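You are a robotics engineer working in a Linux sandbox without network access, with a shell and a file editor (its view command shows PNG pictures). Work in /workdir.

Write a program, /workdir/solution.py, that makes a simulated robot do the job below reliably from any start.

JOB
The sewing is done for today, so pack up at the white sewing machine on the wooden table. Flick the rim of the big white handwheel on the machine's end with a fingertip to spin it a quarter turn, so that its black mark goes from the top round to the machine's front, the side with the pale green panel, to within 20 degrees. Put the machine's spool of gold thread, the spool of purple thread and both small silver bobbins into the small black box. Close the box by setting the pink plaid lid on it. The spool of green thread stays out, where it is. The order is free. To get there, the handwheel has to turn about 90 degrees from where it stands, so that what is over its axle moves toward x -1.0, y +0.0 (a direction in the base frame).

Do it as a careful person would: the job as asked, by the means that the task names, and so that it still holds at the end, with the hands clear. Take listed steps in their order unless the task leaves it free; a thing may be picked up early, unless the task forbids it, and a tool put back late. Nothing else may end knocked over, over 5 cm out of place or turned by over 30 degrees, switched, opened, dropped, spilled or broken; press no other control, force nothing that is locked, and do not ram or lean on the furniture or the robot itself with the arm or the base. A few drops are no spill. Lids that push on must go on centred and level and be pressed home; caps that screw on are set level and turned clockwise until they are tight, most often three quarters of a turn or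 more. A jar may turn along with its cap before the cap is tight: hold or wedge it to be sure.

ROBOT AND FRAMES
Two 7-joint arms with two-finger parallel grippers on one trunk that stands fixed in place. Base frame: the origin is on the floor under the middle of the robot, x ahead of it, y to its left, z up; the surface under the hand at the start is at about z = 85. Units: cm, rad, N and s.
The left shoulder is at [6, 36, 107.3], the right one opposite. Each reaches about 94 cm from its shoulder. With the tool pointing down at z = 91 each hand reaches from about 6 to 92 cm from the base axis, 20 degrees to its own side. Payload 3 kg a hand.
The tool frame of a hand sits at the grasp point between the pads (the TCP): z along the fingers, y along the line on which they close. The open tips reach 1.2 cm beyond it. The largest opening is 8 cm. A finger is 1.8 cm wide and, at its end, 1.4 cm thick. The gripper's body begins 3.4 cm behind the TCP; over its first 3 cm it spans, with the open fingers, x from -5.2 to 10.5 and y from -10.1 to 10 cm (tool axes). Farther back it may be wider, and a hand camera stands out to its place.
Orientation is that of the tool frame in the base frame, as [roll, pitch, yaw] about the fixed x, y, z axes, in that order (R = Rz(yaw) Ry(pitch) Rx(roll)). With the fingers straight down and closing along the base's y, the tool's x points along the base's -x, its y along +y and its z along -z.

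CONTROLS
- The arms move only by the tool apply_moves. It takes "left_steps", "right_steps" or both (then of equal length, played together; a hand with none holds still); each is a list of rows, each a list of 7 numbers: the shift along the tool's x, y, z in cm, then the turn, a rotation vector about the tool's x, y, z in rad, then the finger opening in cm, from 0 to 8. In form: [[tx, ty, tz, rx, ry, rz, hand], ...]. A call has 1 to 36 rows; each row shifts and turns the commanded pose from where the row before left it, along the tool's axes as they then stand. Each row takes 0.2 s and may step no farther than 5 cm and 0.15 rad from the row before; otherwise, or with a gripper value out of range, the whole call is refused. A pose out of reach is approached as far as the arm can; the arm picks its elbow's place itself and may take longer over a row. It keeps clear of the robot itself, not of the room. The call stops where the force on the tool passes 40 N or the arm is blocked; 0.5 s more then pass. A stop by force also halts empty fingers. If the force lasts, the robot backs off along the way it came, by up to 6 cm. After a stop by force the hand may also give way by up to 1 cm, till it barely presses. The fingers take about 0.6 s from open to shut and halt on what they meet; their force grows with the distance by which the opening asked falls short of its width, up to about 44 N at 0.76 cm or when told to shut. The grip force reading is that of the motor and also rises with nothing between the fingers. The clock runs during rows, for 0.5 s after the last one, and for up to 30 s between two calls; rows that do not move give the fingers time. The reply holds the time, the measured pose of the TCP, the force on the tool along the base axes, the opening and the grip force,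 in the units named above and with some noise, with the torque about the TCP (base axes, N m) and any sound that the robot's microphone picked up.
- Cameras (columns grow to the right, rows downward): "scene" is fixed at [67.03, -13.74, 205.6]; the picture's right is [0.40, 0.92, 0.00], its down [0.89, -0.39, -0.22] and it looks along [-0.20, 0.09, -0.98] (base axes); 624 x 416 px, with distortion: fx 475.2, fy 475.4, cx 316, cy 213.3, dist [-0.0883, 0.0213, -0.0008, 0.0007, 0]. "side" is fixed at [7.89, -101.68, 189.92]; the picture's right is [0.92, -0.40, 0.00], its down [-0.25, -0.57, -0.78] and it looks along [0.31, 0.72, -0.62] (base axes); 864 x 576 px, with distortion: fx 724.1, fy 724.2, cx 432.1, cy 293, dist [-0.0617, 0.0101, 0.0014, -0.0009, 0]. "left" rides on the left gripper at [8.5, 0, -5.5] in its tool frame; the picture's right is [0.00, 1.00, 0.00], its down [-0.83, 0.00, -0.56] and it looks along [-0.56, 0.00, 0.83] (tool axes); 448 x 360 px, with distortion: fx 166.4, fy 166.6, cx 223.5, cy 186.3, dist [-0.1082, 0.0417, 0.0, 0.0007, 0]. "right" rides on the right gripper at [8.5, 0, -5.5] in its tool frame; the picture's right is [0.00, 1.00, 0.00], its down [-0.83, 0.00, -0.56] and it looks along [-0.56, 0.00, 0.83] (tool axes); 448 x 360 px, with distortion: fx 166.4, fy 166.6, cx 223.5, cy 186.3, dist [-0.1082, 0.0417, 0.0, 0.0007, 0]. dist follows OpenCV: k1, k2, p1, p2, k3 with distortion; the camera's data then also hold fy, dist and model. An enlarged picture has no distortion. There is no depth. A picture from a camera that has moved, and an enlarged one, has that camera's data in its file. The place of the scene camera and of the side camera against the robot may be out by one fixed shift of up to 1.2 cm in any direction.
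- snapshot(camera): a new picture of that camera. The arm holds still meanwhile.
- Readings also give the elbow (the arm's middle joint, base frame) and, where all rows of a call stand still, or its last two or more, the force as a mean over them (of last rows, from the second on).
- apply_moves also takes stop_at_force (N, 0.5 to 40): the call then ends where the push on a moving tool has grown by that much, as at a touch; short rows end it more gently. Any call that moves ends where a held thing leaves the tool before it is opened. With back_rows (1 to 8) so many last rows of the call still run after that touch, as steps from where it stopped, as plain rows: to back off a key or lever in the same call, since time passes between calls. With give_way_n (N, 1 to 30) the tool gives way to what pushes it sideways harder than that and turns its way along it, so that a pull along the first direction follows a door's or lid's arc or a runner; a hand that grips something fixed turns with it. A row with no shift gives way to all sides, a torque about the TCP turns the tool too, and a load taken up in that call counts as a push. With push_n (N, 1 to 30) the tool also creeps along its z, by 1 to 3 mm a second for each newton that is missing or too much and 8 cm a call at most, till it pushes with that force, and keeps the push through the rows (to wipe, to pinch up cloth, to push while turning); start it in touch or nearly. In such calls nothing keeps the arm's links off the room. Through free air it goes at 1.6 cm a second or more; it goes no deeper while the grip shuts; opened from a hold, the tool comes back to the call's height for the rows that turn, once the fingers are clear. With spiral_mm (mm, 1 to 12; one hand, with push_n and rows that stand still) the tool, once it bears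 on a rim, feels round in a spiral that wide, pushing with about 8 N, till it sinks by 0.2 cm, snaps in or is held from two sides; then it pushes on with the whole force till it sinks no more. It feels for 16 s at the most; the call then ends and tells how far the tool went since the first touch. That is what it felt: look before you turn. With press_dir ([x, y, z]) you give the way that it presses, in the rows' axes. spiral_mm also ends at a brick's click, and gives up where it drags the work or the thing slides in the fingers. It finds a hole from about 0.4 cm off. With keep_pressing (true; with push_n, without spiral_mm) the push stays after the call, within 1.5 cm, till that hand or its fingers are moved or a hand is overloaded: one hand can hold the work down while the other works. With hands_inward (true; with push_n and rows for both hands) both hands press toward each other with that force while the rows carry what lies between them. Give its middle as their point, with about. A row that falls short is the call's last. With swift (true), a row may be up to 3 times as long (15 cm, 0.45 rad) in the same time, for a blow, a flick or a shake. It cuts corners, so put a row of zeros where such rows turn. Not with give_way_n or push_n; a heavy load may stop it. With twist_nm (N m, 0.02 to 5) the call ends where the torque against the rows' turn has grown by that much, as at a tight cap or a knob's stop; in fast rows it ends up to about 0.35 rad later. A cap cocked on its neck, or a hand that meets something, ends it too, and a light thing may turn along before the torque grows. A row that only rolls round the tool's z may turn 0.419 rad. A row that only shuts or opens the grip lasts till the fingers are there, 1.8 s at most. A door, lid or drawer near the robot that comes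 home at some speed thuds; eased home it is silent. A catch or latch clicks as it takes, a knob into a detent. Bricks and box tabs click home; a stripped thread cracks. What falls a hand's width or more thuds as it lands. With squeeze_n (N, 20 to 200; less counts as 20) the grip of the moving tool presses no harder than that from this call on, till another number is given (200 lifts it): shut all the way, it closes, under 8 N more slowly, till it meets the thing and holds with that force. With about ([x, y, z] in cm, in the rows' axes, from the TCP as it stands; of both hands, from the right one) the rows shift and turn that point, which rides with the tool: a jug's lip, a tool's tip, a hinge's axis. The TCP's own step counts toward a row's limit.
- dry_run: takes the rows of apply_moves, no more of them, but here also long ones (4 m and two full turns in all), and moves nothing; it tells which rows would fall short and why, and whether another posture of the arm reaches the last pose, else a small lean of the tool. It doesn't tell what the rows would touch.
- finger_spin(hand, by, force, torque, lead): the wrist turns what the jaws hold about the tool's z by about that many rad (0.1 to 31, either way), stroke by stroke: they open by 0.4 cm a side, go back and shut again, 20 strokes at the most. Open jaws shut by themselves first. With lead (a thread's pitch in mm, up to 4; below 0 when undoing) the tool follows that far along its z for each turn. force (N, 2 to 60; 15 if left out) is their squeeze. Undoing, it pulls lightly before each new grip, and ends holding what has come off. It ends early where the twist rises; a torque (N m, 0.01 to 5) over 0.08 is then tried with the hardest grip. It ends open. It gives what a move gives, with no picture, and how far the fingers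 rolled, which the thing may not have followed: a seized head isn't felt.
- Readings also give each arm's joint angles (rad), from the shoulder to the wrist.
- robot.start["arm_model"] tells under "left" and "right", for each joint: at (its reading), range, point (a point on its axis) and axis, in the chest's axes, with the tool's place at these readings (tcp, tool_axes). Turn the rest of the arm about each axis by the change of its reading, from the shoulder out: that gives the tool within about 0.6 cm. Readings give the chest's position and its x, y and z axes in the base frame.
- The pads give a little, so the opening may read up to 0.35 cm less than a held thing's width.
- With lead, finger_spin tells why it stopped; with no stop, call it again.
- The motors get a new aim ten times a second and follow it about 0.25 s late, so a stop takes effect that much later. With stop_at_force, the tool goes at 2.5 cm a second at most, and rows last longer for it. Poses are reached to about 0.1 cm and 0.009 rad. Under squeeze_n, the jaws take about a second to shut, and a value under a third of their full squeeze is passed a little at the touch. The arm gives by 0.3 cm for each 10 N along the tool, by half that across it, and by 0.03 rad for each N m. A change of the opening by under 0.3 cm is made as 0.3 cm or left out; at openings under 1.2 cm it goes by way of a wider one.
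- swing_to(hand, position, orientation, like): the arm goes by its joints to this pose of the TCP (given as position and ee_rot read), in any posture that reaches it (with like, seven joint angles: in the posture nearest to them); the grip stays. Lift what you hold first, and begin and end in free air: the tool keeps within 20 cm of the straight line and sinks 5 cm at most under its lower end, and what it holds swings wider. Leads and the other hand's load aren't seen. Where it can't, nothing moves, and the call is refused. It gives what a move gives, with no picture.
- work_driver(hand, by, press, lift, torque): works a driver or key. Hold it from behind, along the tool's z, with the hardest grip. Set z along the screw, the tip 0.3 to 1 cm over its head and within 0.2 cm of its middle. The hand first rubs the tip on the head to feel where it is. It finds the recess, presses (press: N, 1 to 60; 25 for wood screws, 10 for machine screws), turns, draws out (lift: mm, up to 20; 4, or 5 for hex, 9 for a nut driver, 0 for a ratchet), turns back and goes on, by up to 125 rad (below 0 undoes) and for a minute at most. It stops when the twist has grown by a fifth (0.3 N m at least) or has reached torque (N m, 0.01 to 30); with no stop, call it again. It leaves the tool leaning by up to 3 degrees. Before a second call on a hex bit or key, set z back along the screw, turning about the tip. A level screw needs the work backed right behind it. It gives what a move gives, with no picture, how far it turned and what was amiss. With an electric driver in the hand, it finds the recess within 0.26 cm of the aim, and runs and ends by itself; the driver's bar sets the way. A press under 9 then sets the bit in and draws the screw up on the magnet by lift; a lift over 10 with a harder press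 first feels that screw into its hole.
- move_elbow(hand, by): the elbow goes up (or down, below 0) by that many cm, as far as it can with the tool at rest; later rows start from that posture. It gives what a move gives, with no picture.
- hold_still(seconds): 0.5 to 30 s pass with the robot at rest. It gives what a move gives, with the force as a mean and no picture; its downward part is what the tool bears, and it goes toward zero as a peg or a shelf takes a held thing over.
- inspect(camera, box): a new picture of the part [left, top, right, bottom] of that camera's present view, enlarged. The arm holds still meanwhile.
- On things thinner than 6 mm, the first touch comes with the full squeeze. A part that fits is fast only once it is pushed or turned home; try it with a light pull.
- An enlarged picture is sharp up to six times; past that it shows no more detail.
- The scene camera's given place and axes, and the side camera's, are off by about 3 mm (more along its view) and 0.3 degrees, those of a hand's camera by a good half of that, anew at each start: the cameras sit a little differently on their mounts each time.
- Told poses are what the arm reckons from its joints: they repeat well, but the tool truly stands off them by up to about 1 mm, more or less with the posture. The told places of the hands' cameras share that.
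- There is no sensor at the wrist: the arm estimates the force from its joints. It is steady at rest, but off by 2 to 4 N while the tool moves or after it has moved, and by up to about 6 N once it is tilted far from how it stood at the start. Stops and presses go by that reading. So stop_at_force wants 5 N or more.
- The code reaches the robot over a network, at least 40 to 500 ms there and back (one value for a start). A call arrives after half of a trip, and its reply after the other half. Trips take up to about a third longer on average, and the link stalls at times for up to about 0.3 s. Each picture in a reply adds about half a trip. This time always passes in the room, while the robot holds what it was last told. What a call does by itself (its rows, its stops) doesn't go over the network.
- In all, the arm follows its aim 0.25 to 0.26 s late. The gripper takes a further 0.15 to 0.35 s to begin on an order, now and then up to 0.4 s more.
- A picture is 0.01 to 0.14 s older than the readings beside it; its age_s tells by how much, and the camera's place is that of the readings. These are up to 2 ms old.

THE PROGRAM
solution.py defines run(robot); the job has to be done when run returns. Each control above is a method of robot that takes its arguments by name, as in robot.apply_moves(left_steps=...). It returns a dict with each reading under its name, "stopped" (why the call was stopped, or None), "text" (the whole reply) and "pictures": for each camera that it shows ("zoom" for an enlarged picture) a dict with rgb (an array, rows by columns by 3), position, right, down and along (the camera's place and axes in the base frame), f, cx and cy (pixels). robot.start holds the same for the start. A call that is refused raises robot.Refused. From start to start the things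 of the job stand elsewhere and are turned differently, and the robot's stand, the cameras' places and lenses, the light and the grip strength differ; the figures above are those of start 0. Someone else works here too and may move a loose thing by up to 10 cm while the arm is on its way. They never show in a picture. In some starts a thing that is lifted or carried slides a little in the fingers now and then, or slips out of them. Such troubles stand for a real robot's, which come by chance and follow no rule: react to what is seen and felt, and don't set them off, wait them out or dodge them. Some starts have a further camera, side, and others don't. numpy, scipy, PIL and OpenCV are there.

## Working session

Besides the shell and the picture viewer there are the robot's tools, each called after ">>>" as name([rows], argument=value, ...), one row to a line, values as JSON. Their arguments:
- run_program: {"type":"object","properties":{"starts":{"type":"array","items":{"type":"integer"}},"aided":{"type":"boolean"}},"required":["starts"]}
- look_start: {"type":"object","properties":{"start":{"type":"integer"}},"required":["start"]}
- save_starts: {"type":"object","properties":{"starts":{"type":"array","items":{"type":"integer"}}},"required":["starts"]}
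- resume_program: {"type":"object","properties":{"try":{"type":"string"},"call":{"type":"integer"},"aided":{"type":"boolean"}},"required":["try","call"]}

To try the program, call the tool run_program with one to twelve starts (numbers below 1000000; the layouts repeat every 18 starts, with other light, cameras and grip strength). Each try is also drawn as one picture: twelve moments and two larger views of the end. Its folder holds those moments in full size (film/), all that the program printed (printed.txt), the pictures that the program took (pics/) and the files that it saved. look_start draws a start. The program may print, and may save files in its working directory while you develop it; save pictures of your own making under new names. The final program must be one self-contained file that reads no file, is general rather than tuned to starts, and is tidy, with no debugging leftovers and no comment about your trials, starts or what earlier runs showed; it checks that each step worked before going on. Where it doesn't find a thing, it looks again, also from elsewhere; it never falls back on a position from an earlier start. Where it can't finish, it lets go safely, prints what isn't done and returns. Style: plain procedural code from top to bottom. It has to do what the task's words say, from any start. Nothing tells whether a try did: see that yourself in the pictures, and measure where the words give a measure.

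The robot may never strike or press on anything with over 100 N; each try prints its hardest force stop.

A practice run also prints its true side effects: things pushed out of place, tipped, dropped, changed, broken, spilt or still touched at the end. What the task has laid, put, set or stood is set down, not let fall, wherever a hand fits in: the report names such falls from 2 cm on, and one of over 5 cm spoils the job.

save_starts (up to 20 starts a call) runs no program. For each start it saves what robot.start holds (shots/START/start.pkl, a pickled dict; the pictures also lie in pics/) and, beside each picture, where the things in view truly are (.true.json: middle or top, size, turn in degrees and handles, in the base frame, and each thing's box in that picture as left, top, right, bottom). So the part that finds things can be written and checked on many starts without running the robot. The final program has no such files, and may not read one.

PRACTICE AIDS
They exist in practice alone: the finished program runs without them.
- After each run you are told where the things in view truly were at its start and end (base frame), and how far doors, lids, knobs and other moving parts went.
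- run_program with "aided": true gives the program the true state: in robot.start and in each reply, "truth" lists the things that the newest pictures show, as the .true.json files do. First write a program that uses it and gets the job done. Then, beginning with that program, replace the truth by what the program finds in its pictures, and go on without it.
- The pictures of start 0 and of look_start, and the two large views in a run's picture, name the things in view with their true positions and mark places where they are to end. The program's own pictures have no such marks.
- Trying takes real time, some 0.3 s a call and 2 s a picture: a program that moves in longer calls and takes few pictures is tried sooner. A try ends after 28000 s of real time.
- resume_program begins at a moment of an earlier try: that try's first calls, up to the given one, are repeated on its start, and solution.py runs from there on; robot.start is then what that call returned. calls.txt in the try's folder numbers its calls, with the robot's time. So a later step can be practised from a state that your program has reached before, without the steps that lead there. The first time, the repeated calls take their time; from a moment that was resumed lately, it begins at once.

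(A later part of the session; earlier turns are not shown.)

```bash
cd /workdir; ls; cat build.sh; wc -l src/*; cat src/1_motion.py
```

```text
build.sh
dev
dump.py
logsheet.py
mont.py
pics
runs
sheet.py
shots
solution.py
src
start0
v
#!/bin/bash
cd /workdir
if [ "$1" = final ]; then cat src/[1-8]_*.py | grep -v '#DEV' > solution.py; else cat src/[1-9]_*.py > solution.py; fi
python -c "import ast;ast.parse(open('solution.py').read())" && python -m pyflakes solution.py 2>/dev/null; wc -l solution.py
  401 src/1_motion.py
  136 src/2_pictures.py
  186 src/3_recognise.py
  216 src/4_looking.py
  531 src/5_job.py
   74 src/9_dev.py
 1544 total
"""Pack up at the sewing machine: flick the handwheel, box the spools and bobbins, put the lid on.

Lengths are in cm and angles in rad. A pose of a hand is [x, y, z, yaw, lean_x, lean_y]: the fingers
point down, turned by yaw (0: the camera is on the robot's side), and the fingertips then lean
along the lean vector. A thing has the place of its foot, a yaw and a lean in the same way.
Everything is found with the two hand cameras.
"""
import cv2
import numpy as np
from scipy import ndimage, optimize
from scipy.spatial.transform import Rotation

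HANDS = ("left", "right")
UP = np.array([0.0, 0.0, 1.0])
FLIP = np.diag([-1.0, 1.0, -1.0])       # from upright axes to those of a tool that points down
TABLE = 85.0
TIP = 1.2                       # the fingertips' reach beyond the TCP
HOVER = 99.0                    # TCP height for looking and for travel over the table

SIZE = {"box": np.array([8.8, 6.0, 5.2]), "lid": np.array([9.6, 6.8, 2.4]),
        "spool": np.array([2.6, 2.6, 4.2]), "bobbin": np.array([2.0, 2.0, 1.2])}
RIM = TABLE + SIZE["box"][2]
BOX_FLOOR = TABLE + 0.4
BOX_INSIDE = np.array([4.1, 2.7])
SEATED_LID = RIM + 0.6 - SIZE["lid"][2]
HANG = {"bobbin": 1.4, "spool": 4.1, "lid": 2.3}        # from the TCP down to the foot of a held thing
OPENING = {"bobbin": 3.4, "spool": 4.0, "lid": 8.0}     # of the fingers round a thing that they are to grip
LEANS = [0, 0.2, -0.2, 0.3, -0.35, 0.42, -0.55, -0.7]
SQUARE = 0.12                   # the most that the fingers may slant against a thing that goes into the box
SURVEY_POSES = [(38, 18, 138, 0, 0, 0), (50, 24, 134, 0, -0.3, 0), (34, 12, 126, 0, 0, 0)]

# The machine's front faces -x. Its parts are given from the middle of the handwheel.
WHEEL_RADIUS, WHEEL_HALF_WIDTH, WHEEL_HEIGHT = 3.5, 0.9, 24.0
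SPOOL_PIN = np.array([2.5, 8.1, 5.5])
MACHINE_PARTS = [([-9.7, 1.0, -24], [7.6, 40.2, 5.5]), ([-12.0, 7.3, -4.5], [-9.7, 12.3, 1.0]),
                 ([-11.3, 26.0, -11], [-9.7, 38.0, 3.0]), ([1.8, 12.5, 5.5], [3.2, 31.0, 9.4]),
                 ([-3.4, 4.7, 5.5], [-2.6, 5.5, 6.6]), ([-3.5, -0.9, -3.5], [3.5, 1.0, 3.5])]
BOARD = ([-21.0, -35.0, -30], [13.0, -2.9, -23.0])      # the pressing board, with a margin off its top
TABLE_EDGE = -50.0
WALL, ELBOW_LIMIT = 55.0, 48.0      # how far to the left of the wheel the hand and the elbow may go

# A finger's half width and thickness at distances from its tip.
FINGER_FROM_TIP = [0.0, 1.0, 1.8, 2.5, 3.3, 4.6]
FINGER_THICKNESS = [1.36, 1.36, 1.42, 1.85, 2.43, 2.43]
FINGER_HALF_WIDTH = [0.92, 0.92, 0.92, 0.95, 1.03, 1.03]

STEPS = {"wheel": "the handwheel's quarter turn", "bobbin": "both bobbins into the box",
         "spool": "the gold and the purple spool into the box", "lid": "the lid onto the box"}

job = {}


# ---------------------------------------------------------------- geometry

def turn(vector):
    return Rotation.from_rotvec(np.array(vector, float)).as_matrix()


def wrap(angle, period=2 * np.pi):
    return (angle + period / 2) % period - period / 2


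def heading(angle):
    return np.array([np.cos(angle), np.sin(angle)])


def make_pose(position, yaw=0.0, lean=(0.0, 0.0)):
    return np.array([*position, yaw, *lean], float)


def shifted(pose, shift):
    return pose + np.r_[shift, 0, 0, 0]


def at_height(pose, z):
    return shifted(pose, UP * (z - pose[2]))


def lean_axes(lean):
    return turn([lean[1], -lean[0], 0])


def tool_axes(pose):
    return lean_axes(pose[4:]) @ turn(UP * pose[3]) @ FLIP


def pose_of(position, axes, near):
    """The pose with these tool axes, its yaw counted on from one near it."""
    along = axes[:, 2]
    lean = heading(np.arctan2(along[1], along[0])) * np.arctan2(np.hypot(*along[:2]), -along[2])
    level = lean_axes(lean).T @ axes
    return make_pose(position, near + wrap(np.arctan2(-level[1, 0], -level[0, 0]) - near), lean)


def make_thing(kind, place, frame, score=0.0):
    pose = pose_of(place, frame @ FLIP, 0.0)
    return {"kind": kind, "at": pose[:3], "yaw": pose[3], "lean": pose[4:], "score": score, "thread": None}


def frame_of(thing):
    return lean_axes(thing["lean"]) @ turn(UP * thing["yaw"])


def middle_of(thing):
    return thing["at"] + frame_of(thing)[:, 2] * SIZE[thing["kind"]][2] / 2


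def tilt_of(frame):
    return np.arctan2(np.hypot(*frame[:2, 2]), abs(frame[2, 2]))


def half_height(kind, frame):
    """How high the middle of a thing with these axes is over its lowest point."""
    along, across, up = np.abs(frame[2]) * SIZE[kind] / 2
    return up + (along + across if kind == "lid" else np.hypot(along, across))


def is_tipped(thing):
    return np.linalg.norm(thing["lean"]) > SQUARE


def on_machine(thing):
    return thing["at"][2] > TABLE + 20


def grid(*values):
    return np.stack(np.meshgrid(*values, indexing="ij"), -1).reshape(-1, len(values))


# ---------------------------------------------------------------- moving the hands

def measured(hand):
    axes = Rotation.from_euler("xyz", job["reply"][hand + "_ee_rot"]).as_matrix()
    return pose_of(job["reply"][hand + "_position"], axes, job["aim"][hand][3])


def steps_through(hand, goals, step, step_angle=0.13):
    """The poses from where the hand is through the goals, no more than a step apart."""
    poses = [job["aim"][hand]]
    for goal in goals:
        change = goal - poses[-1]
        steps = max(np.linalg.norm(change[:3]) / step, (abs(change[3]) + np.linalg.norm(change[4:])) / step_angle)
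        poses += list(np.linspace(poses[-1], goal, max(1, int(np.ceil(steps))) + 1)[1:])
    return poses


def move(hand, *goals, step=4.0, **options):
    """Take the hand in straight lines through the poses. True if it got there without a stop."""
    poses, rows = steps_through(hand, goals, step), []
    for before, after in zip(poses, poses[1:]):
        axes = tool_axes(before)
        twist = Rotation.from_matrix(axes.T @ tool_axes(after)).as_rotvec()
        rows.append([*(axes.T @ (after - before)[:3]).tolist(), *twist.tolist(), job["opening"][hand]])
    for first in range(0, len(rows), 36):
        job["reply"] = job["robot"].apply_moves(**{hand + "_steps": rows[first:first + 36]}, **options)
        job["aim"][hand], job["settled"] = poses[min(first + 36, len(rows))], False
        miss = measured(hand) - job["aim"][hand]
        if job["reply"]["stopped"] or np.linalg.norm(miss[:3]) > 0.6 or np.linalg.norm(miss[3:]) > 0.05:
            job["aim"][hand] = measured(hand)
            if "stop_at_force" not in options: print("   MOVE FAILED", hand, job["reply"]["time"], miss[:3].round(1), goals[-1].round(1), "elbow", job["reply"][hand + "_elbow"], (job["reply"]["stopped"] or "")[28:80])  #DEV
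            return False
        job["aim"][hand] = job["aim"][hand] + 0.3 * miss
    return True


def feel_toward(hand, goal, force=7.0):
    """Move slowly and stop at a touch. True if nothing was touched."""
    return move(hand, goal, step=0.5, stop_at_force=force)


def rise(hand, z=HOVER):
    return move(hand, at_height(job["aim"][hand], max(z, job["aim"][hand][2])))


def set_fingers(hand, opening, squeeze=20):
    """Drive the fingers to an opening and return the width that they reach."""
    job["opening"][hand] = float(opening)
    rows = [[0, 0, 0, 0, 0, 0, float(opening)]]
    job["reply"] = job["robot"].apply_moves(**{hand + "_steps": rows}, squeeze_n=squeeze)
    return grip_width(hand)


def grip_width(hand):
    return job["reply"][hand + "_grip_width"]


# ---------------------------------------------------------------- reach and clearance

def arm_frames(hand, joints):
    """The TCP, the tool's axes, and a point on and the direction of each joint's axis."""
    model = job["arm_model"][hand]
    rotation, shift, points, axes = np.eye(3), job["chest"].copy(), [], []
    for point, axis, angle in zip(model["point"], model["axis"], np.subtract(joints, model["at"])):
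        points.append(rotation @ point + shift)
        axes.append(rotation @ axis)
        joint = turn(axes[-1] * angle)
        rotation, shift = joint @ rotation, joint @ (shift - points[-1]) + points[-1]
    return (rotation @ model["tcp"] + shift, rotation @ np.transpose(model["tool_axes"]),
            np.array(points), np.array(axes))


def solve_arm(hand, pose, joints):
    """Joint angles near the given ones that reach the pose, or None."""
    low, high = np.transpose(job["arm_model"][hand]["range"])
    low, high = low + [0.1, 0.1, 0.1, 0.65, 0.1, 0.1, 0.1], high - 0.1
    joints, goal_axes = np.array(joints, float), tool_axes(pose)
    for _ in range(40):
        tcp, axes, points, directions = arm_frames(hand, joints)
        error = np.r_[(pose[:3] - tcp) / 30, Rotation.from_matrix(goal_axes @ axes.T).as_rotvec()]
        if np.linalg.norm(error) < 0.004:
            return joints if low[6] + 0.05 < joints[6] < high[6] - 0.05 else None
        jacobian = np.vstack([np.cross(directions, tcp - points).T / 30, directions.T])
        weighted = np.array([1, 1, 1, 1, 1, 1, 6.0])[:, None] * jacobian.T
        change = weighted @ np.linalg.solve(jacobian @ weighted + 0.002 * np.eye(6), error)
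        joints = np.clip(joints + change * min(1, 0.4 / np.abs(change).max()), low, high)
    return None


def finger_points(opening):
    """Points on the two fingers, in the tool frame."""
    return np.array([[x * half, side * (opening / 2 + out * thick), TIP - depth]
                     for depth, thick, half in zip(FINGER_FROM_TIP, FINGER_THICKNESS, FINGER_HALF_WIDTH)
                     for x in (-1, 0, 1) for side in (-1, 1) for out in (0, 1)])


def body_points():
    """Points on the gripper's body, its two cameras and the wrist, in the tool frame."""
    return np.vstack([grid(np.linspace(-2.6, 2.6, 4), np.linspace(-10.2, 10.2, 15), [-3.4]),
                      grid([-3.3, 3.3], np.linspace(-10.3, 10.3, 11), [-6, -9.5]),
                      grid([-5.2, -4], np.linspace(-4.6, 4.6, 7), [-3.4, -6, -9]),
                      grid([7, 8.8, 10.5], [-2.2, 0, 2.2], [-4.0]), grid([11.4], [-2.2, 0, 2.2], [-6.2, -8.5]),
                      grid([-3.9, 0, 3.9], [-3.9, 0, 3.9], [-12, -16, -20])])


def distance_to_block(points, size):
    """The distance of points from a block round the origin; below 0 inside it."""
    outside = np.abs(points) - np.divide(size, 2)
    return np.linalg.norm(np.maximum(outside, 0), axis=1) + np.minimum(outside.max(axis=1), 0)


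def distance_to_machine(points, parts=MACHINE_PARTS):
    return np.min([distance_to_block(points - job["wheel"] - np.add(low, high) / 2, np.subtract(high, low))
                   for low, high in parts], axis=0)


def distance_to_things(points, skip=None):
    distances = [distance_to_block((points - middle_of(thing)) @ frame_of(thing), SIZE[thing["kind"]])
                 for thing in job["things"] if thing is not skip]
    return np.min([np.full(len(points), 99.0), *distances], axis=0)


def hand_clearance(pose, opening, skip=None):
    body = pose[:3] + body_points() @ tool_axes(pose).T
    points = np.vstack([body, pose[:3] + finger_points(opening) @ tool_axes(pose).T])
    return min(distance_to_machine(points, MACHINE_PARTS + [BOARD]).min(), distance_to_things(points, skip).min(),
               body[:, 2].min() - TABLE, job["wheel"][1] + WALL - body[:, 1].max())


def arm_clearance(hand, poses):
    """The least distance of wrist and forearm from the machine at these poses; -99 if one is out of reach."""
    joints, yaw, least = np.array(job["reply"][hand + "_joint angles"]), job["aim"][hand][3], 99.0
    for pose in poses:
        joints[6] += pose[3] - yaw
        joints, yaw = solve_arm(hand, pose, joints), pose[3]
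        if joints is None:
            return -99.0
        _, axes, points, _ = arm_frames(hand, joints)
        forearm, wrist = np.linspace(points[3], points[4], 6), points[6] - np.outer([6, 12, 17], axes[:, 2])
        least = min(least, distance_to_machine(forearm).min() - 6.5, distance_to_machine(wrist).min() - 4.7)
    return least


def path_clearance(hand, goals, opening):
    poses = steps_through(hand, goals, 5.0, 0.3)[1:]
    return min(arm_clearance(hand, poses), *[hand_clearance(pose, opening) for pose in poses])


def plan_travel(hand, goal):
    """The poses of a clear way to the goal, or None."""
    start, opening = job["aim"][hand], job["opening"][hand]
    needed = min(2.0, hand_clearance(start, opening) - 0.2, hand_clearance(goal, opening) - 0.2)
    best, best_clearance = None, min(0.5, needed)
    for height in (min(max(start[2], goal[2]), 108), 122, 129):
        lifted, above = at_height(start, max(start[2], height)), at_height(goal, max(goal[2], height))
        middle = [min(job["wheel"][0] - 29, 48), np.clip((start[1] + goal[1]) / 2, -20, 15), height]
        for way in ([], [np.r_[above[:3], start[3:]]], [np.r_[lifted[:3], goal[3:]]],
                    [np.r_[middle, start[3:]], np.r_[middle, goal[3:]]]):
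            poses = [start, lifted] + way + [above, goal]
            poses = [after for before, after in zip(poses, poses[1:]) if np.abs(after - before).max() > 0.02]
            clearance = path_clearance(hand, poses or [goal], opening)
            if clearance >= needed:
                return poses or [goal]
            if clearance > best_clearance:
                best, best_clearance = poses, clearance
    return best


def follow(hand, way):
    """Go along a way in stages, lifting the elbow whenever it swings out toward the wall. True if it got there."""
    poses = steps_through(hand, way, 3.9, 0.125)[1:]
    while poses:
        room = job["wheel"][1] + ELBOW_LIMIT - job["reply"][hand + "_elbow"][1]
        if room < 5:
            job["reply"] = job["robot"].move_elbow(hand=hand, by=12)
            if room < 1: print("   elbow", round(room, 1), "->", round(job["wheel"][1] + ELBOW_LIMIT - job["reply"][hand + "_elbow"][1], 1), job["reply"]["stopped"] or "")  #DEV
        count = max(3, int(room / 1.4))
        if not move(hand, *poses[:count]):
            return False
        poses = poses[count:]
    return True


def swing(hand, goal, like):
    """Take the hand to a pose by its joints, so that the arm ends in a posture like the given one."""
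    orientation = Rotation.from_matrix(tool_axes(goal)).as_euler("xyz")
    try:
        job["reply"] = job["robot"].swing_to(hand=hand, position=goal[:3].tolist(), orientation=orientation.tolist(),
                                             like=np.array(like).tolist())
    except job["robot"].Refused:
        print("   SWING REFUSED")  #DEV
        return
    job["aim"][hand], job["settled"] = goal, False
    job["aim"][hand] = measured(hand)


def untwist(hand):
    """Undo a twist of the upper arm, with the hand in free air, since it would swing the elbow out to the wall."""
    twist, high = job["reply"][hand + "_joint angles"][2], at_height(job["aim"][hand], max(job["aim"][hand][2], 106))
    if abs(twist) > 0.8 and hand_clearance(high, 8.0) > 7 and move(hand, high):
        swing(hand, high, job["reply"][hand + "_joint angles"] + twist * np.array([1, 0, -1, 0, 0, 0, 0]))
        print("   untwist", hand, twist, "->", job["reply"][hand + "_joint angles"][2], job["reply"]["time"], job["reply"]["stopped"] or "")  #DEV


def park_pose(hand):
    return make_pose([38, 36 if hand == "left" else -40, 142])


def park(hand):
    """Take the hand up to its own side. If the arm sticks on the way, it swings there in its first posture."""
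    untwist(hand)
    goal = park_pose(hand)
    way = plan_travel(hand, goal)
    if way is not None:
        follow(hand, way)
    if np.linalg.norm(job["aim"][hand][:3] - goal[:3]) > 4:
        print("   SWING", hand, job["aim"][hand].round(1), way is None)  #DEV
        rise(hand, 106)
        swing(hand, goal, job["first posture"][hand])


def travel(hand, goal):
    """Go to a pose by a clear way, with the other hand out of the way. True if it got there."""
    other = HANDS[hand == "left"]
    if np.linalg.norm(job["aim"][other][:3] - park_pose(other)[:3]) > 4:
        park(other)
    untwist(hand)
    parked = False
    for _ in range(4):
        way = plan_travel(hand, goal)
        if way is not None and follow(hand, way):
            return True
        print("   TRAVEL FAILED", hand, goal.round(1), way is None)  #DEV
        if way is None or "left the tool" not in (job["reply"]["stopped"] or ""):
            if parked:
                break
            park(hand)
            parked = True
    return False


def yaws_for(hand, yaw, period):
    """The yaws equal to this one by the period that lie in the wrist's range, nearest first."""
    low, high = (-4.4, 1.8) if hand == "left" else (-1.8, 4.4)
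    yaws = [yaw + count * period for count in range(-40, 41) if low < yaw + count * period < high]
    return sorted(yaws, key=lambda option: abs(option - job["aim"][hand][3]))


def choose_way(hand, options, opening, skip=None, wanted=1.2):
    """Of several runs of poses, the first with the wanted clearance, or else the clearest that is safe."""
    best, best_clearance = None, 0.15
    for poses in options:
        clearance = min(hand_clearance(pose, opening, skip) for pose in poses)
        if clearance > best_clearance:
            clearance = min(clearance, arm_clearance(hand, poses))
        if clearance >= wanted:
            return poses
        if clearance > best_clearance:
            best, best_clearance = poses, clearance + 0.1
    return best


def strain(hand, place):
    """Over 1 where a place is too near the hand's shoulder, too far from it or too far on the other side."""
    shoulder = job["chest"] + job["arm_model"][hand]["point"][0]
    crossing = max(-place[1] * np.sign(shoulder[1]), 0)
    return max(abs(np.linalg.norm((place - shoulder)[:2]) - 54) / 20, (crossing / 19) ** 2)


def hands_for(*places):
    """The hands, with the one first that reaches these places most easily."""
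    return sorted(HANDS, key=lambda hand: max(strain(hand, place) for place in places))
```

```bash
cd /workdir; cat src/2_pictures.py src/3_recognise.py
```

```text
# ---------------------------------------------------------------- pictures

def lens_of(hand):
    """The hand's camera: its place and axes in the tool frame, and the gains that make the gripper's body grey."""
    picture, pose = job["reply"]["pictures"][hand], measured(hand)
    axes, grey = tool_axes(pose), np.median(picture["rgb"][-25:-3, 150:-150], axis=(0, 1))
    return {"f": picture["f"], "centre": np.array([picture["cx"], picture["cy"]]), "dist": picture["dist"],
            "size": np.array(picture["rgb"].shape[1::-1]), "mount": (picture["position"] - pose[:3]) @ axes,
            "axes": np.array([picture["right"], picture["down"], picture["along"]]) @ axes,
            "gains": grey.min() / grey}


def look(hand, point, half):
    """An enlarged picture from the hand's camera of what lies within about half of the point."""
    if not job["settled"]:
        job["reply"], job["settled"] = job["robot"].hold_still(seconds=0.5), True
    lens, pose = job["lens"][hand], measured(hand)
    x, y, depth = lens["axes"] @ (tool_axes(pose).T @ (point - pose[:3]) - lens["mount"])
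    depth = max(depth, 3.0)
    spread = min((x * x + y * y) / depth ** 2, 2.0)
    middle = lens["centre"] + lens["f"] * np.array([x, y]) / depth * np.polyval([*lens["dist"][1::-1], 1], spread)
    reach = lens["size"] * np.clip(lens["f"] * half / depth / lens["size"][1], 1 / 12, 0.495)
    middle = np.clip(middle, reach, lens["size"] - reach)
    box = [int(edge) for edge in (*(middle - reach), *(middle + reach))]
    reply = job["robot"].inspect(camera=hand, box=box)
    log_picture(hand, point, reply)  #DEV
    return prepared(reply["pictures"]["zoom"], pose[:3] + tool_axes(pose) @ lens["mount"], depth, lens["gains"])


def prepared(picture, position, depth, gains):
    """A picture made ready for fitting. Edges within the lid's plaid pattern get a low weight."""
    rgb, scale = np.float32(picture["rgb"] * gains / 255), picture["f"] / depth
    hue, saturation, value = np.moveaxis(cv2.cvtColor(rgb, cv2.COLOR_RGB2HSV), -1, 0)
    pink = ndimage.binary_opening((np.abs(hue - 343) < 17) & (saturation > 0.35) & (value > 0.15))
    near_pink = ndimage.distance_transform_edt(~pink) < 1.2 * scale if pink.any() else pink
    plaid = ndimage.distance_transform_edt(near_pink) > 1.4 * scale + 1
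    return {"rgb": rgb, "lab": cv2.cvtColor(rgb, cv2.COLOR_RGB2Lab) * np.float32([1, 1.5, 1.5]),
            "pink": np.float32(pink), "weight": 1 - 0.6 * plaid, "edges": {},
            "position": position, "f": picture["f"], "centre": [picture["cx"], picture["cy"]],
            "axes": np.array([picture["right"], picture["down"], picture["along"]])}


def project(picture, points):
    seen = (points - picture["position"]) @ picture["axes"].T
    return picture["centre"] + picture["f"] * seen[..., :2] / np.maximum(seen[..., 2:], 0.1)


def in_view(picture, points, border=4):
    pixels = project(picture, points)
    return ((pixels > border) & (pixels < np.subtract(picture["rgb"].shape[1::-1], border))).all(axis=-1)


def sample(image, pixels, mode="constant"):
    flat = pixels.reshape(-1, 2)
    return ndimage.map_coordinates(image, flat.T[::-1], order=1, mode=mode).reshape(pixels.shape[:-1])


def colours_at(picture, points):
    pixels = project(picture, points)
    return np.stack([sample(picture["rgb"][..., channel], pixels, "nearest") for channel in range(3)], -1)


def edge_map(picture, blur):
    """The colour edge at each pixel as a complex number: its strength from 0 to 1 and twice its direction."""
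    blur = max(1.0, round(blur * 2) / 2)
    if blur not in picture["edges"]:
        image = cv2.GaussianBlur(picture["lab"], (0, 0), blur)
        squares = ((2.5 * blur * (np.gradient(image, axis=1) + 1j * np.gradient(image, axis=0))) ** 2).sum(axis=2)
        contrast = np.sqrt(np.abs(squares)) + 1e-3
        picture["edges"][blur] = picture["weight"] * squares / contrast / (contrast + 12)
    return picture["edges"][blur]


# ---------------------------------------------------------------- fitting outlines

def border(half, count):
    """Points round a circle of this radius or a rectangle of these half sides, and the outward normals."""
    if np.isscalar(half):
        normals = np.c_[heading(np.arange(count) * 2 * np.pi / count).T, np.zeros(count)]
        return normals * half, normals
    normals = np.repeat([[1.0, 0, 0], [0, 1, 0], [-1, 0, 0], [0, -1, 0]], count // 4, axis=0)
    along = np.tile(np.linspace(-0.88, 0.88, count // 4), 4)[:, None]
    return (normals + along * np.cross(UP, normals)) * [*half, 0], normals


def prism(half, near, far=None, weight=1.0):
    """The outline of a cylinder or block: at one height on the camera's side and at another, if any, beyond.

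    An outline has rows of a point, the direction of the edge, the outward normal,
    and the weights on the near and on the far side with the rise between the two.
    """
    points, normals = border(half, 64)
    extras = np.tile([weight / 64, weight / 64 * (far is not None), (far or near) - near], (64, 1))
    return np.stack([points + near * UP, np.cross(UP, normals), normals, extras], axis=1)


def line(start, end, weight):
    return np.array([[point, np.subtract(end, start), UP, [weight / 8, weight / 8, 0]]
                     for point in np.linspace(start, end, 8)])


def outline_scores(picture, outline, places, frames, blur):
    """How well the picture's edges follow an outline at each of several places and frames of axes."""
    edges = edge_map(picture, blur * picture["f"] / np.linalg.norm(places - picture["position"], axis=1).mean())
    points, tangents, normals, extras = np.swapaxes(outline, 0, 1)
    beyond = (((picture["position"] - places)[:, None] @ frames - points) * normals).sum(axis=-1) < 0
    points = points + (beyond * extras[:, 2])[..., None] * UP
    pixels, ahead = [project(picture, places[:, None] + local @ np.swapaxes(frames, 1, 2))
                     for local in (points, points + 0.01 * tangents)]
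    agreement = -(sample(edges, pixels) * np.exp(-2j * np.angle((ahead - pixels) @ [1, 1j]))).real
    return (agreement * np.where(beyond, extras[:, 1], extras[:, 0])).sum(axis=1)


def best_pose(picture, outline, places, frames, blur):
    scores = np.array([outline_scores(picture, outline, places, frame[None], blur) for frame in frames])
    which, where = np.unravel_index(scores.argmax(), scores.shape)
    return places[where], frames[which]


def fit_outline(picture, outline, place, frame, free, blurs=(0.08, 0.04)):
    """Shift and turn an outline along the free ones of its six axes till it fits. Gives place, frame and score."""
    units = np.diag([1, 1, 1, 0.2, 0.2, 0.2])[list(free)]
    change = np.zeros(len(free))

    def moved(change):
        return place + frame @ (change @ units)[:3], frame @ turn((change @ units)[3:])

    for blur in blurs:
        simplex = change + blur * np.eye(len(free) + 1, len(free), -1)
        best = optimize.minimize(
            lambda change: -outline_scores(picture, outline, *[part[None] for part in moved(change)], blur)[0],
            change, method="Nelder-Mead", options={"initial_simplex": simplex, "xatol": blur / 8, "fatol": 1})
        change = best.x
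    return *moved(change), -best.fun


# ---------------------------------------------------------------- recognising things

FINGER_EDGES = [([0.82, 4.96, -0.33], [0.82, 4.96, 0.92]), ([0.82, 4.25, 1.05], [0.82, 5.3, 1.05]),
                ([0.6, 4.92, -0.48], [-0.8, 4.92, -0.48])]
OUTLINES = {
    "box": prism((4.37, 2.98), 0, 5.15),
    "lid": prism((4.75, 3.35), 0, 2.35),
    "spool": np.vstack([prism(1.3, 4.0, 4.2, 0.7), prism(0.33, 4.2, 4.2, 0.2), prism(1.13, 0.25, None, 0.3)]),
    "bobbin": np.vstack([prism(0.975, 1.15, 1.2), prism(0.975, 0, None, 0.3)]),
    "wheel": prism(3.55, -0.7, 0.8),
    "open fingers": np.vstack([line(*np.multiply(edge, [1, side, 1]), 1 / 6)
                               for side in (-1, 1) for edge in FINGER_EDGES])}
FALLEN_OUTLINES = {     # round the thing's middle; the round ones are for a camera on the side of their x and z axes
    "lid": prism((4.75, 3.35), -1.2, 1.15),
    "spool": np.vstack([prism(1.3, 2.1, 2.1, 0.4), prism(1.3, 1.8, None, 0.25), prism(1.15, -1.8, None, 0.25),
                        prism(1.3, -2.1, None, 0.3), *[line([0, y, -1.5], [0, y, 1.5], 0.15) for y in (-1.15, 1.15)]]),
    "bobbin": np.vstack([prism(0.975, 0.6, 0.6, 0.45), prism(0.975, 0.48, None, 0.3), prism(0.975, -0.48, None, 0.2),
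                         prism(0.975, -0.6, None, 0.5), *[line([0, y, -0.4], [0, y, 0], 0.1) for y in (-0.36, 0.36)]])}
COLOURS = {             # the kind of thing, its lowest and highest hue, its least saturation and its area as seen
    "gold": ("spool", 24, 52, 0.55, 10), "purple": ("spool", 245, 300, 0.2, 10), "pink": ("lid", 326, 360, 0.35, 60)}
LEAST_SCORE = {"box": 0.33, "lid": 0.33, "spool": 0.22, "bobbin": 0.25}


def hsv_at(picture, points):
    """Hue in degrees, saturation and value at these points."""
    colours = colours_at(picture, points)
    return np.moveaxis(cv2.cvtColor(colours.reshape(-1, 1, 3), cv2.COLOR_RGB2HSV).reshape(colours.shape), -1, 0)


def ring_at(places, radius, height, count=8):
    return np.asarray(places)[..., None, :] + border(radius, count)[0] + UP * height


def is_pink(picture, points):
    return sample(picture["pink"], project(picture, points)) > 0.5


def has_colours_of(picture, kind, places):
    """Which of these places show the colours that the top of a standing thing of this kind would have there."""
    radius, top = SIZE[kind][1] / 2, SIZE[kind][2]
    inner = ring_at(places, 0.65 * radius, top, 8 if radius < 2 else 24)
    if kind == "lid":
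        return is_pink(picture, inner).mean(axis=-1) > 0.25
    _, saturation, value = hsv_at(picture, inner)
    if kind == "box":
        black = value < 0.17 * np.percentile(picture["rgb"][::4, ::4, 0], 85)
        return (black.mean(axis=-1) > 0.2) & (is_pink(picture, inner).mean(axis=-1) < 0.1)
    _, outer_saturation, outer_value = hsv_at(picture, ring_at(places, radius + 0.5, top))
    middle, plain = hsv_at(picture, places + UP * top)[2], np.median(value, axis=-1)
    if kind == "spool":
        return (np.median(saturation, axis=-1) < 0.3) & (plain > 0.2) & (np.ptp(value, axis=-1) < 0.6 * plain)
    apart = (outer_saturation - saturation > 0.03) | (value > 1.5 * outer_value)
    return (apart.mean(axis=-1) > 0.6) & (np.ptp(value, axis=-1) < 0.5 * plain) & (middle > 0.75 * plain)


def thread_colour(picture, place, frame):
    """The colour of the thread on a spool, or None if the end that faces the camera hides it."""
    eye = (picture["position"] - place) @ frame
    seen_below = 4.0 - 0.2 * max(eye[2] - 4.0, 0) / max(np.linalg.norm(eye[:2]) - 1.3, 0.01)
    if seen_below < 1.5 or seen_below * np.linalg.norm(eye[:2]) * picture["f"] / (eye @ eye) < 6:
        return None
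    angles, heights = grid(np.linspace(-0.7, 0.7, 5), np.linspace(0.3, 0.7, 3) * seen_below).T
    spots = np.c_[1.15 * heading(np.arctan2(eye[1], eye[0]) + angles).T, heights]
    red, green, blue = np.median(colours_at(picture, place + spots @ frame.T), axis=0)
    if green > 1.05 * red:
        return "green"
    if blue > 1.03 * green:
        return "purple"
    return "gold" if red > 1.55 * blue else None


def sighting(picture, kind, place, frame, score):
    thread = thread_colour(picture, place, frame) if kind == "spool" else None
    return dict(make_thing(kind, place, frame, score), thread=thread)


def clearest(things):
    """The things by their scores, without those that overlap a clearer one."""
    kept = []
    for thing in sorted(things, key=lambda thing: -thing["score"] - 0.2 * bool(thing["thread"])):
        if all(np.linalg.norm(middle_of(thing) - middle_of(other)) > 0.75 * SIZE[thing["kind"]][1] for other in kept):
            kept.append(thing)
    return kept


def sightings(picture, kind, around, radius):
    """The things of a kind that stand level with a place and within a radius of it, the clearest first."""
    size, outline = SIZE[kind], OUTLINES[kind]
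    step, yaws, free = (0.2, [0.0], (0, 1)) if size[0] < 4 else (0.4, np.arange(30) * np.pi / 30, (0, 1, 5))
    places = around + grid(*[np.arange(-radius, radius + 0.01, step)] * 2, [0])
    places = places[in_view(picture, places + UP * size[2], 12)]
    places = places[has_colours_of(picture, kind, places)] if len(places) else places
    if not len(places):
        return []
    frames = [turn(UP * yaw) for yaw in yaws]
    scores = np.array([4 * outline_scores(picture, outline[::4], places, frame[None], 0.6 * step) for frame in frames])
    found = []
    for _ in range(5):
        which, where = np.unravel_index(scores.argmax(), scores.shape)
        if scores[which, where] < 0.7 * LEAST_SCORE[kind]:
            break
        scores[:, np.linalg.norm(places - places[where], axis=1) < 0.9] = 0
        place, frame, _ = fit_outline(picture, outline, places[where], frames[which], free, [step / 2])
        nearby = place + grid(*[np.linspace(-2.5, 2.5, 21) * step] * 2, [0])
        place, frame = best_pose(picture, outline, nearby, [frame], 0.06)
        place, frame, score = fit_outline(picture, outline, place, frame, free, [0.04])
        if score > LEAST_SCORE[kind] and has_colours_of(picture, kind, place):
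            found.append(sighting(picture, kind, place, frame, score))
    return clearest(found)


def patches(picture, colour, around, radius):
    """The middles of the patches of a colour that lie level with a place and within a radius of it."""
    _, low, high, least, area = COLOURS[colour]
    steps = np.arange(-radius, radius, 0.3)
    places = around + grid(steps, steps, [0]).reshape(len(steps), -1, 3)
    hue, saturation, value = hsv_at(picture, places)
    mask = (hue > low) & (hue < high) & (saturation > least) & (value > 0.06) & in_view(picture, places)
    mask = ndimage.binary_closing(np.pad(ndimage.binary_opening(mask), 4), iterations=4)[4:-4, 4:-4]
    labels, count = ndimage.label(mask)
    blobs = [places[labels == label] for label in range(1, count + 1)]
    misfits = [abs(np.log(len(blob) * 0.3 ** 2 / area)) for blob in blobs]
    return [blobs[index].mean(axis=0) for index in np.argsort(misfits) if misfits[index] < 1.4]


def specks(picture, around, radius):
    """The spots level with a place and within a radius of it where edges of all directions crowd, with that crowding."""
    steps = np.arange(-radius, radius, 0.1)
    places = around + grid(steps, steps, [0]).reshape(len(steps), -1, 3)
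    edges = sample(edge_map(picture, 1.0), project(picture, places))
    crowd = ndimage.gaussian_filter(np.abs(edges), 6) - np.abs(ndimage.gaussian_filter(edges, 6))
    crowd -= ndimage.gaussian_filter(crowd, 18)
    peaks = (crowd == ndimage.maximum_filter(crowd, 25)) & (crowd > 0.07) & in_view(picture, places, 12)
    return list(zip(crowd[peaks], places[peaks]))


def facing(axis, view):
    """Axes with z along the axis and x as nearly along the view as can be."""
    side = np.cross(axis, view) + 1e-9
    side /= np.linalg.norm(side)
    return np.c_[np.cross(side, axis), side, axis]


def attitudes(kind, view):
    """The axes that a fallen thing may have, and those of its shifts and turns that its outline shows."""
    leans = grid(*[np.arange(-6, 7) * 0.25] * 2)
    if kind == "lid":
        return [lean_axes(lean) @ turn(UP * yaw) for lean in leans[np.hypot(*leans.T) < 0.8]
                for yaw in np.arange(30) * np.pi / 30], range(6)
    if kind == "spool":
        axes = [facing(view, [1, 0, 0]) @ lean_axes(lean)[:, 2] for lean in leans if 0.5 < np.hypot(*lean) < 1.6]
    else:
        axes = [UP] + [lean_axes(tilt * heading(angle))[:, 2] for tilt, count in ((np.pi / 2, 24), (0.95, 12))
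                       for angle in np.arange(2 * count) * np.pi / count]
    return [facing(axis, view) for axis in axes if axis @ view > -0.07], range(5)


def fallen_sighting(picture, kind, middle):
    """The best fit for a thing seen near this point that may be tipped or lie on something low."""
    outline, (step, count) = FALLEN_OUTLINES[kind], {"lid": (0.4, 5), "spool": (0.2, 5), "bobbin": (0.1, 10)}[kind]
    view = (picture["position"] - middle) / np.linalg.norm(picture["position"] - middle)
    frames, free = attitudes(kind, view)
    across = grid(*[np.arange(-count, count + 1) * step] * 2, [0]) @ facing(view, [1, 0, 0]).T

    def raised(place, frame, height):
        """The place on the same line of sight at which the thing's lowest point is so high over the table."""
        ray = picture["position"] - place
        return place + ray * (TABLE + height + half_height(kind, frame) - place[2]) / ray[2]

    place, frame = best_pose(picture, outline[::3], middle + across, frames, 0.6 * step)
    for blur in (0.6 * step, min(0.06, 0.4 * step)):
        nearby = across[np.linalg.norm(across, axis=1) < 4.5 * step] * blur / step / 2
        places = np.vstack([raised(place, frame, height) + nearby for height in np.linspace(0, 2.6 * count * step, 14)])
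        frames = [frame @ turn([0, pitch, 0]) for pitch in np.arange(-4, 5) * 0.06]
        place, frame = best_pose(picture, outline[::2], places, frames, blur)
        place, frame, score = fit_outline(picture, outline, place, frame, free, (blur, 0.7 * blur))
    frame = frame if frame[2, 2] > 0 else frame @ FLIP
    if tilt_of(frame) < (0.06 if kind == "lid" else 0.2):
        frame = turn(UP * make_thing(kind, place, frame)["yaw"])
    elif tilt_of(frame) > 1.3:
        frame = facing(frame[:, 2] * [1, 1, 0] / np.hypot(*frame[:2, 2]), view)
    if place[2] < raised(place, frame, 1.0)[2]:
        place = raised(place, frame, 0)
    return sighting(picture, kind, place - frame[:, 2] * SIZE[kind][2] / 2, frame, score)
```

```bash
cd /workdir; cat src/4_looking.py
```

```text
# ---------------------------------------------------------------- looking for things

def things_of(kind):
    return [thing for thing in job["things"] if thing["kind"] == kind]


def forget(thing):
    job["things"] = [other for other in job["things"] if other is not thing]


def calibrate(hand):
    """Find how far the hand's camera sits from its told place, by looking at the open fingers. True if seen."""
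    picture, outline = look(hand, measured(hand)[:3], 6), OUTLINES["open fingers"]
    pose = measured(hand)
    places = pose[:3] + grid(*[np.arange(-0.75, 0.76, 0.15)] * 3)
    place, axes = best_pose(picture, outline, places, [tool_axes(pose)], 0.1)
    place, axes, score = fit_outline(picture, outline, place, axes, range(3))
    if score > 0.4:
        job["lens"][hand]["mount"] += (pose[:3] - place) @ axes
    print("   calib", hand, job["lens"][hand]["mount"].round(2), round(score, 2))  #DEV
    return score > 0.4


def gold_on_pin(hand):
    """The spool of gold thread as seen on top of the machine from where the hand is, or None."""
    around = np.array([80, 12, TABLE + WHEEL_HEIGHT + SPOOL_PIN[2] + 2])
    for middle in patches(look(hand, around, 34), "gold", around, 32)[:4]:
        for spool in sightings(look(hand, middle, 6), "spool", middle - 2 * UP, 3):
            if spool["thread"] == "gold":
                return spool
    return None


def find_gold_on_pin():
    """Look for the gold spool on the machine from one high place after another."""
    for hand, place in (("left", [42, 14, 138]), ("right", [42, -8, 138]), ("left", [48, 28, 140])):
        other = HANDS[hand == "left"]
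        move(other, at_height(job["aim"][other], max(job["aim"][other][2], 135)), park_pose(other))
        spool = move(hand, make_pose(place, 0, [0.45, 0])) and gold_on_pin(hand)
        if spool:
            return spool
    return None


def search(hands=HANDS):
    """Look over the table from high up, from other places each time, and list the things that stand on it."""
    pose, tiles, known = np.array(SURVEY_POSES[job["searches"] % len(SURVEY_POSES)], float), [], job["things"]
    job["searches"] += 1
    for hand in hands:
        if travel(hand, pose * [1, 1 if hand == "left" else -1, 1, 1, 1, 1]):
            for tile in grid([-39, -19], [-42, -14, 8, 32]):
                if len(hands) == 1 or (tile[1] > 0) == (hand == "left"):
                    middle = np.r_[job["wheel"][:2] + tile, TABLE]
                    tiles.append((look(hand, middle, 16), middle))
    job["things"] = [thing for thing in known if on_machine(thing)]
    for kind, most, least_score in (("box", 1, 0.35), ("lid", 1, 0.35), ("spool", 3, 0.42), ("bobbin", 2, 0.35)):
        seen = clearest(thing for picture, middle in tiles for thing in sightings(picture, kind, middle, 23)
                        if thing["score"] > least_score and stands_free(thing))
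        job["things"] += seen[:most] or [thing for thing in known if thing["kind"] == kind == "box"]
    for spool in things_of("spool"):
        for before in known:
            if np.linalg.norm(before["at"] - spool["at"]) < 1:
                spool["thread"] = spool["thread"] or before["thread"]
    for picture, middle in tiles:
        note_fallen(picture, middle)
    note_specks([(*speck, picture) for picture, middle in tiles for speck in specks(picture, middle + UP, 23)])
    log_search()  #DEV


def note_fallen(picture, around):
    """List the spools and the lid that show only by their colours, as standing until a closer look."""
    for colour, (kind, *_) in COLOURS.items():
        for middle in patches(picture, colour, around + 1.3 * UP, 23):
            listed = any(colour == thing["thread"] or kind == thing["kind"] == "lid" for thing in job["things"])
            thing = make_thing(kind, middle - 1.3 * UP, np.eye(3))
            if not listed and middle[0] > job["wheel"][0] + TABLE_EDGE and (kind == "lid" or stands_free(thing)):
                job["things"].append(dict(thing, thread=colour if kind == "spool" else None))


def note_specks(seen):
    """List the clearest specks that the first search did not show as bobbins, which may stand on their rims."""
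    background = job.setdefault("background", np.array([[0, 0, 0]] + [place for _, place, _ in seen]))
    for crowding, place, picture in sorted(seen, key=lambda speck: -speck[0]):
        sight = picture["position"] - place
        sight = place + np.outer(np.arange(7), sight / sight[2])
        if (crowding > 0.16 and len(things_of("bobbin")) < 2 and TABLE_EDGE < place[0] - job["wheel"][0] < -11
                and np.linalg.norm(background - place, axis=1).min() > 1.3
                and min(distance_to_things(sight).min(), distance_to_machine(sight).min()) > 0.6):
            job["things"].append(make_thing("bobbin", place - UP, np.eye(3)))


def stands_free(thing, skip=None):
    """False for what is seen in the machine, in the box or on a thing that is known already."""
    place = thing["at"][None] + 0.6 * frame_of(thing)[:, 2]
    return distance_to_things(place, skip)[0] > 0.5 and (on_machine(thing) or distance_to_machine(place)[0] > 0.5)


def close_sightings(picture, thing):
    """What a close look shows of a thing: standing where it was, or else in whatever way it has fallen."""
    kind, middle = thing["kind"], middle_of(thing)
    if on_machine(thing):
        return sightings(picture, kind, thing["at"], 2)
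    seen = sightings(picture, kind, np.r_[middle[:2], TABLE], 2)
    guesses = [patch for colour in COLOURS if COLOURS[colour][0] == kind
               for patch in patches(picture, colour, middle, SIZE[kind][0])]
    guesses += [middle] if kind == "bobbin" or is_tipped(thing) else []
    if guesses and not (seen and seen[0]["score"] > 0.5):
        fallen = fallen_sighting(picture, kind, guesses[0])
        same = seen and is_tipped(fallen) and np.linalg.norm(middle_of(fallen) - middle_of(seen[0])) < 1
        if not seen or fallen["score"] > seen[0]["score"] + (-0.05 if same else 0.05):
            seen = [fallen]
    return [other for other in seen if other["score"] > 0.37
            or (other["score"] > 0.27 and kind == "bobbin" and np.linalg.norm(middle_of(other) - middle) < 1.5)]


def look_again(hand, thing):
    """Look closely at a thing, or round about if it has moved, and note where it is. True if it is seen."""
    kind, aim = thing["kind"], middle_of(thing) + 0.2 * SIZE[thing["kind"]][2] * UP
    picture = look(hand, aim, SIZE[kind][0] / 2 + 2.5)
    found = close_sightings(picture, thing)
    if found and kind == "box":
        note_contents(picture, dict(found[0], yaw=thing["yaw"] + wrap(found[0]["yaw"] - thing["yaw"], np.pi)))
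    if not on_machine(thing) and (not found or (is_tipped(found[0]) and not is_tipped(thing))):
        found = [seen for seen in sightings(look(hand, aim, 14), kind, np.r_[aim[:2], TABLE], 13)
                 if seen["score"] > 0.42 and stands_free(seen, thing) and thing["thread"] in (None, seen["thread"])
                 and not (found and np.linalg.norm(middle_of(seen) - middle_of(found[0])) < 2.5)] + found
    if not found:
        print("   GONE", kind, thing["at"].round(1), job["reply"]["time"])  #DEV
        forget(thing)
        return False
    log_seen(thing, found[0])  #DEV
    thing.update(found[0], yaw=thing["yaw"] + wrap(found[0]["yaw"] - thing["yaw"], np.pi),
                 thread=found[0]["thread"] or thing["thread"])
    return True


def note_contents(picture, box):
    """List what stands in the box. Bobbins that a spool now hides are kept from the look before."""
    floor, items = box["at"] + UP * (BOX_FLOOR - TABLE), []
    for kind in ("spool", "bobbin"):
        for item in sightings(picture, kind, floor, 3.8):
            place = (item["at"] - floor) @ turn(UP * box["yaw"])
            if (np.abs(place[:2]) < BOX_INSIDE - 0.6).all() and all(
                    np.linalg.norm(place - other["at"]) > 1.6 for other in items):
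                items.append({"kind": kind, "at": place})
    spools = [item for item in items if item["kind"] == "spool"]
    if spools and len(items) - len(spools) < packed("bobbin"):
        side = np.sign(np.cos(box["yaw"] - job["contents yaw"]))
        items = spools + [dict(item, at=item["at"] * side) for item in job["contents"] if item["kind"] == "bobbin"]
    job["contents"], job["contents yaw"] = items, box["yaw"]


def packed(kind):
    """How many bobbins or spools the box held at the last look."""
    return sum(item["kind"] == kind for item in job["contents"])


def in_hand(hand, kind):
    """The foot and the axes of a thing between the fingers, in the tool frame, or None if it is not seen there."""
    pose, (beyond, half) = measured(hand), (0, 7) if kind == "lid" else (1.5, 3.5)
    picture = look(hand, pose[:3] + tool_axes(pose)[:, 2] * beyond, half)
    pose, outline, free, lowest = measured(hand), OUTLINES[kind], (0, 1, 2, 4), -1.6
    if kind == "lid":
        length, width = np.array([4.75, 3.35]) * min(grip_width(hand) / SIZE["lid"][1], 1)
        outline = np.vstack([prism((length, width), 0, 2.35), line([-length, -3, 2.35], [-length, 3, 2.35], 0.15)])
        free, lowest = (0, 1, 2, 4, 5), -0.9
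    level = tool_axes(pose) @ FLIP
    shifts = grid(np.arange(-1.6, 1.61, 0.1), [-0.1, 0, 0.1], np.arange(lowest, 0.61, 0.1) - HANG[kind])
    frames = [level @ turn([0, pitch, 0]) for pitch in np.arange(-0.24, 0.25, 0.08)]
    place, frame = best_pose(picture, outline[::2], pose[:3] + shifts @ level.T, frames, 0.08)
    place, frame, score = fit_outline(picture, outline, place, frame, free, (0.08, 0.04, 0.04))
    log_held(hand, kind, place, frame, score)  #DEV
    if score < (0.38 if kind == "lid" else 0.3):
        return None
    return {"at": (place - pose[:3]) @ tool_axes(pose), "axes": tool_axes(pose).T @ frame}


def box_in_place(hand, box, within=0.3):
    """True if the box's wall on the camera's side is still where it was seen."""
    picture, hand_yaw = look(hand, box["at"] + 3 * UP, 6.5), job["aim"][hand][3]
    yaw = hand_yaw + wrap(box["yaw"] - hand_yaw, np.pi / 2)
    near, side = (4.35, 2.97) if abs(wrap(yaw - box["yaw"], np.pi)) < 0.5 else (2.97, 4.35)
    wall = np.vstack([line([-near, 0.4 - side, 0], [-near, side - 0.4, 0], 0.4)]
                     + [line([-near, end, 0.3], [-near, end, 2.6], 0.3) for end in (-side, side)])
    places = box["at"] + grid(*[np.arange(-within, within + 0.01, 0.1)] * 2, [0])
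    log_wall(box, outline_scores(picture, wall, places, turn(UP * yaw)[None], 0.08).max())  #DEV
    return outline_scores(picture, wall, places, turn(UP * yaw)[None], 0.08).max() > 0.28


def lid_is_on(hand, box):
    """True if the lid is seen to sit level and right down on the box."""
    picture, outline = look(hand, box["at"] + 4 * UP, 7.5), OUTLINES["lid"]
    places = box["at"] + grid(*[np.arange(-1.2, 1.21, 0.15)] * 2, SEATED_LID - TABLE + np.arange(0, 2.1, 0.5))
    place, frame = best_pose(picture, outline, places, [frame_of(box)], 0.1)
    place, frame, score = fit_outline(picture, outline, place, frame, range(6), (0.15, 0.08, 0.04))
    print("   lid on: z %.2f tilt %.3f score %.2f" % (place[2] - SEATED_LID, np.arccos(frame[2, 2]), score), (place - box["at"])[:2].round(1))  #DEV
    return score > 0.42 and abs(place[2] - SEATED_LID) < 0.35 and frame[2, 2] > np.cos(0.07)


def see_wheel():
    """Note where the handwheel is. Gives its mark's angle from the top toward the front, or None."""
    picture, outline = look("right", job["wheel"], 6), OUTLINES["wheel"]
    shifts = grid(np.arange(-1.8, 1.81, 0.15), np.arange(-0.9, 0.91, 0.3), np.arange(-0.6, 0.61, 0.15))
    place, frame = best_pose(picture, outline, job["wheel"] + shifts, [turn([np.pi / 2, 0, 0])], 0.1)
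    place, _, score = fit_outline(picture, outline, place, frame, range(3))
    angles = np.radians(np.arange(360))
    spokes = np.c_[-np.sin(angles), np.zeros(360), np.cos(angles)] * np.array([2.3, 2.6, 2.9])[:, None, None]
    value = hsv_at(picture, place + spokes - [0, WHEEL_HALF_WIDTH, 0])[2].mean(axis=0)
    mark = np.exp(1j * angles[value < 0.6 * np.median(value)])
    log_wheel(place, score, mark)  #DEV
    if score < 0.25 or not 2 < len(mark) < 20:
        return None
    job["wheel"] = place
    return np.angle(mark.sum())
```

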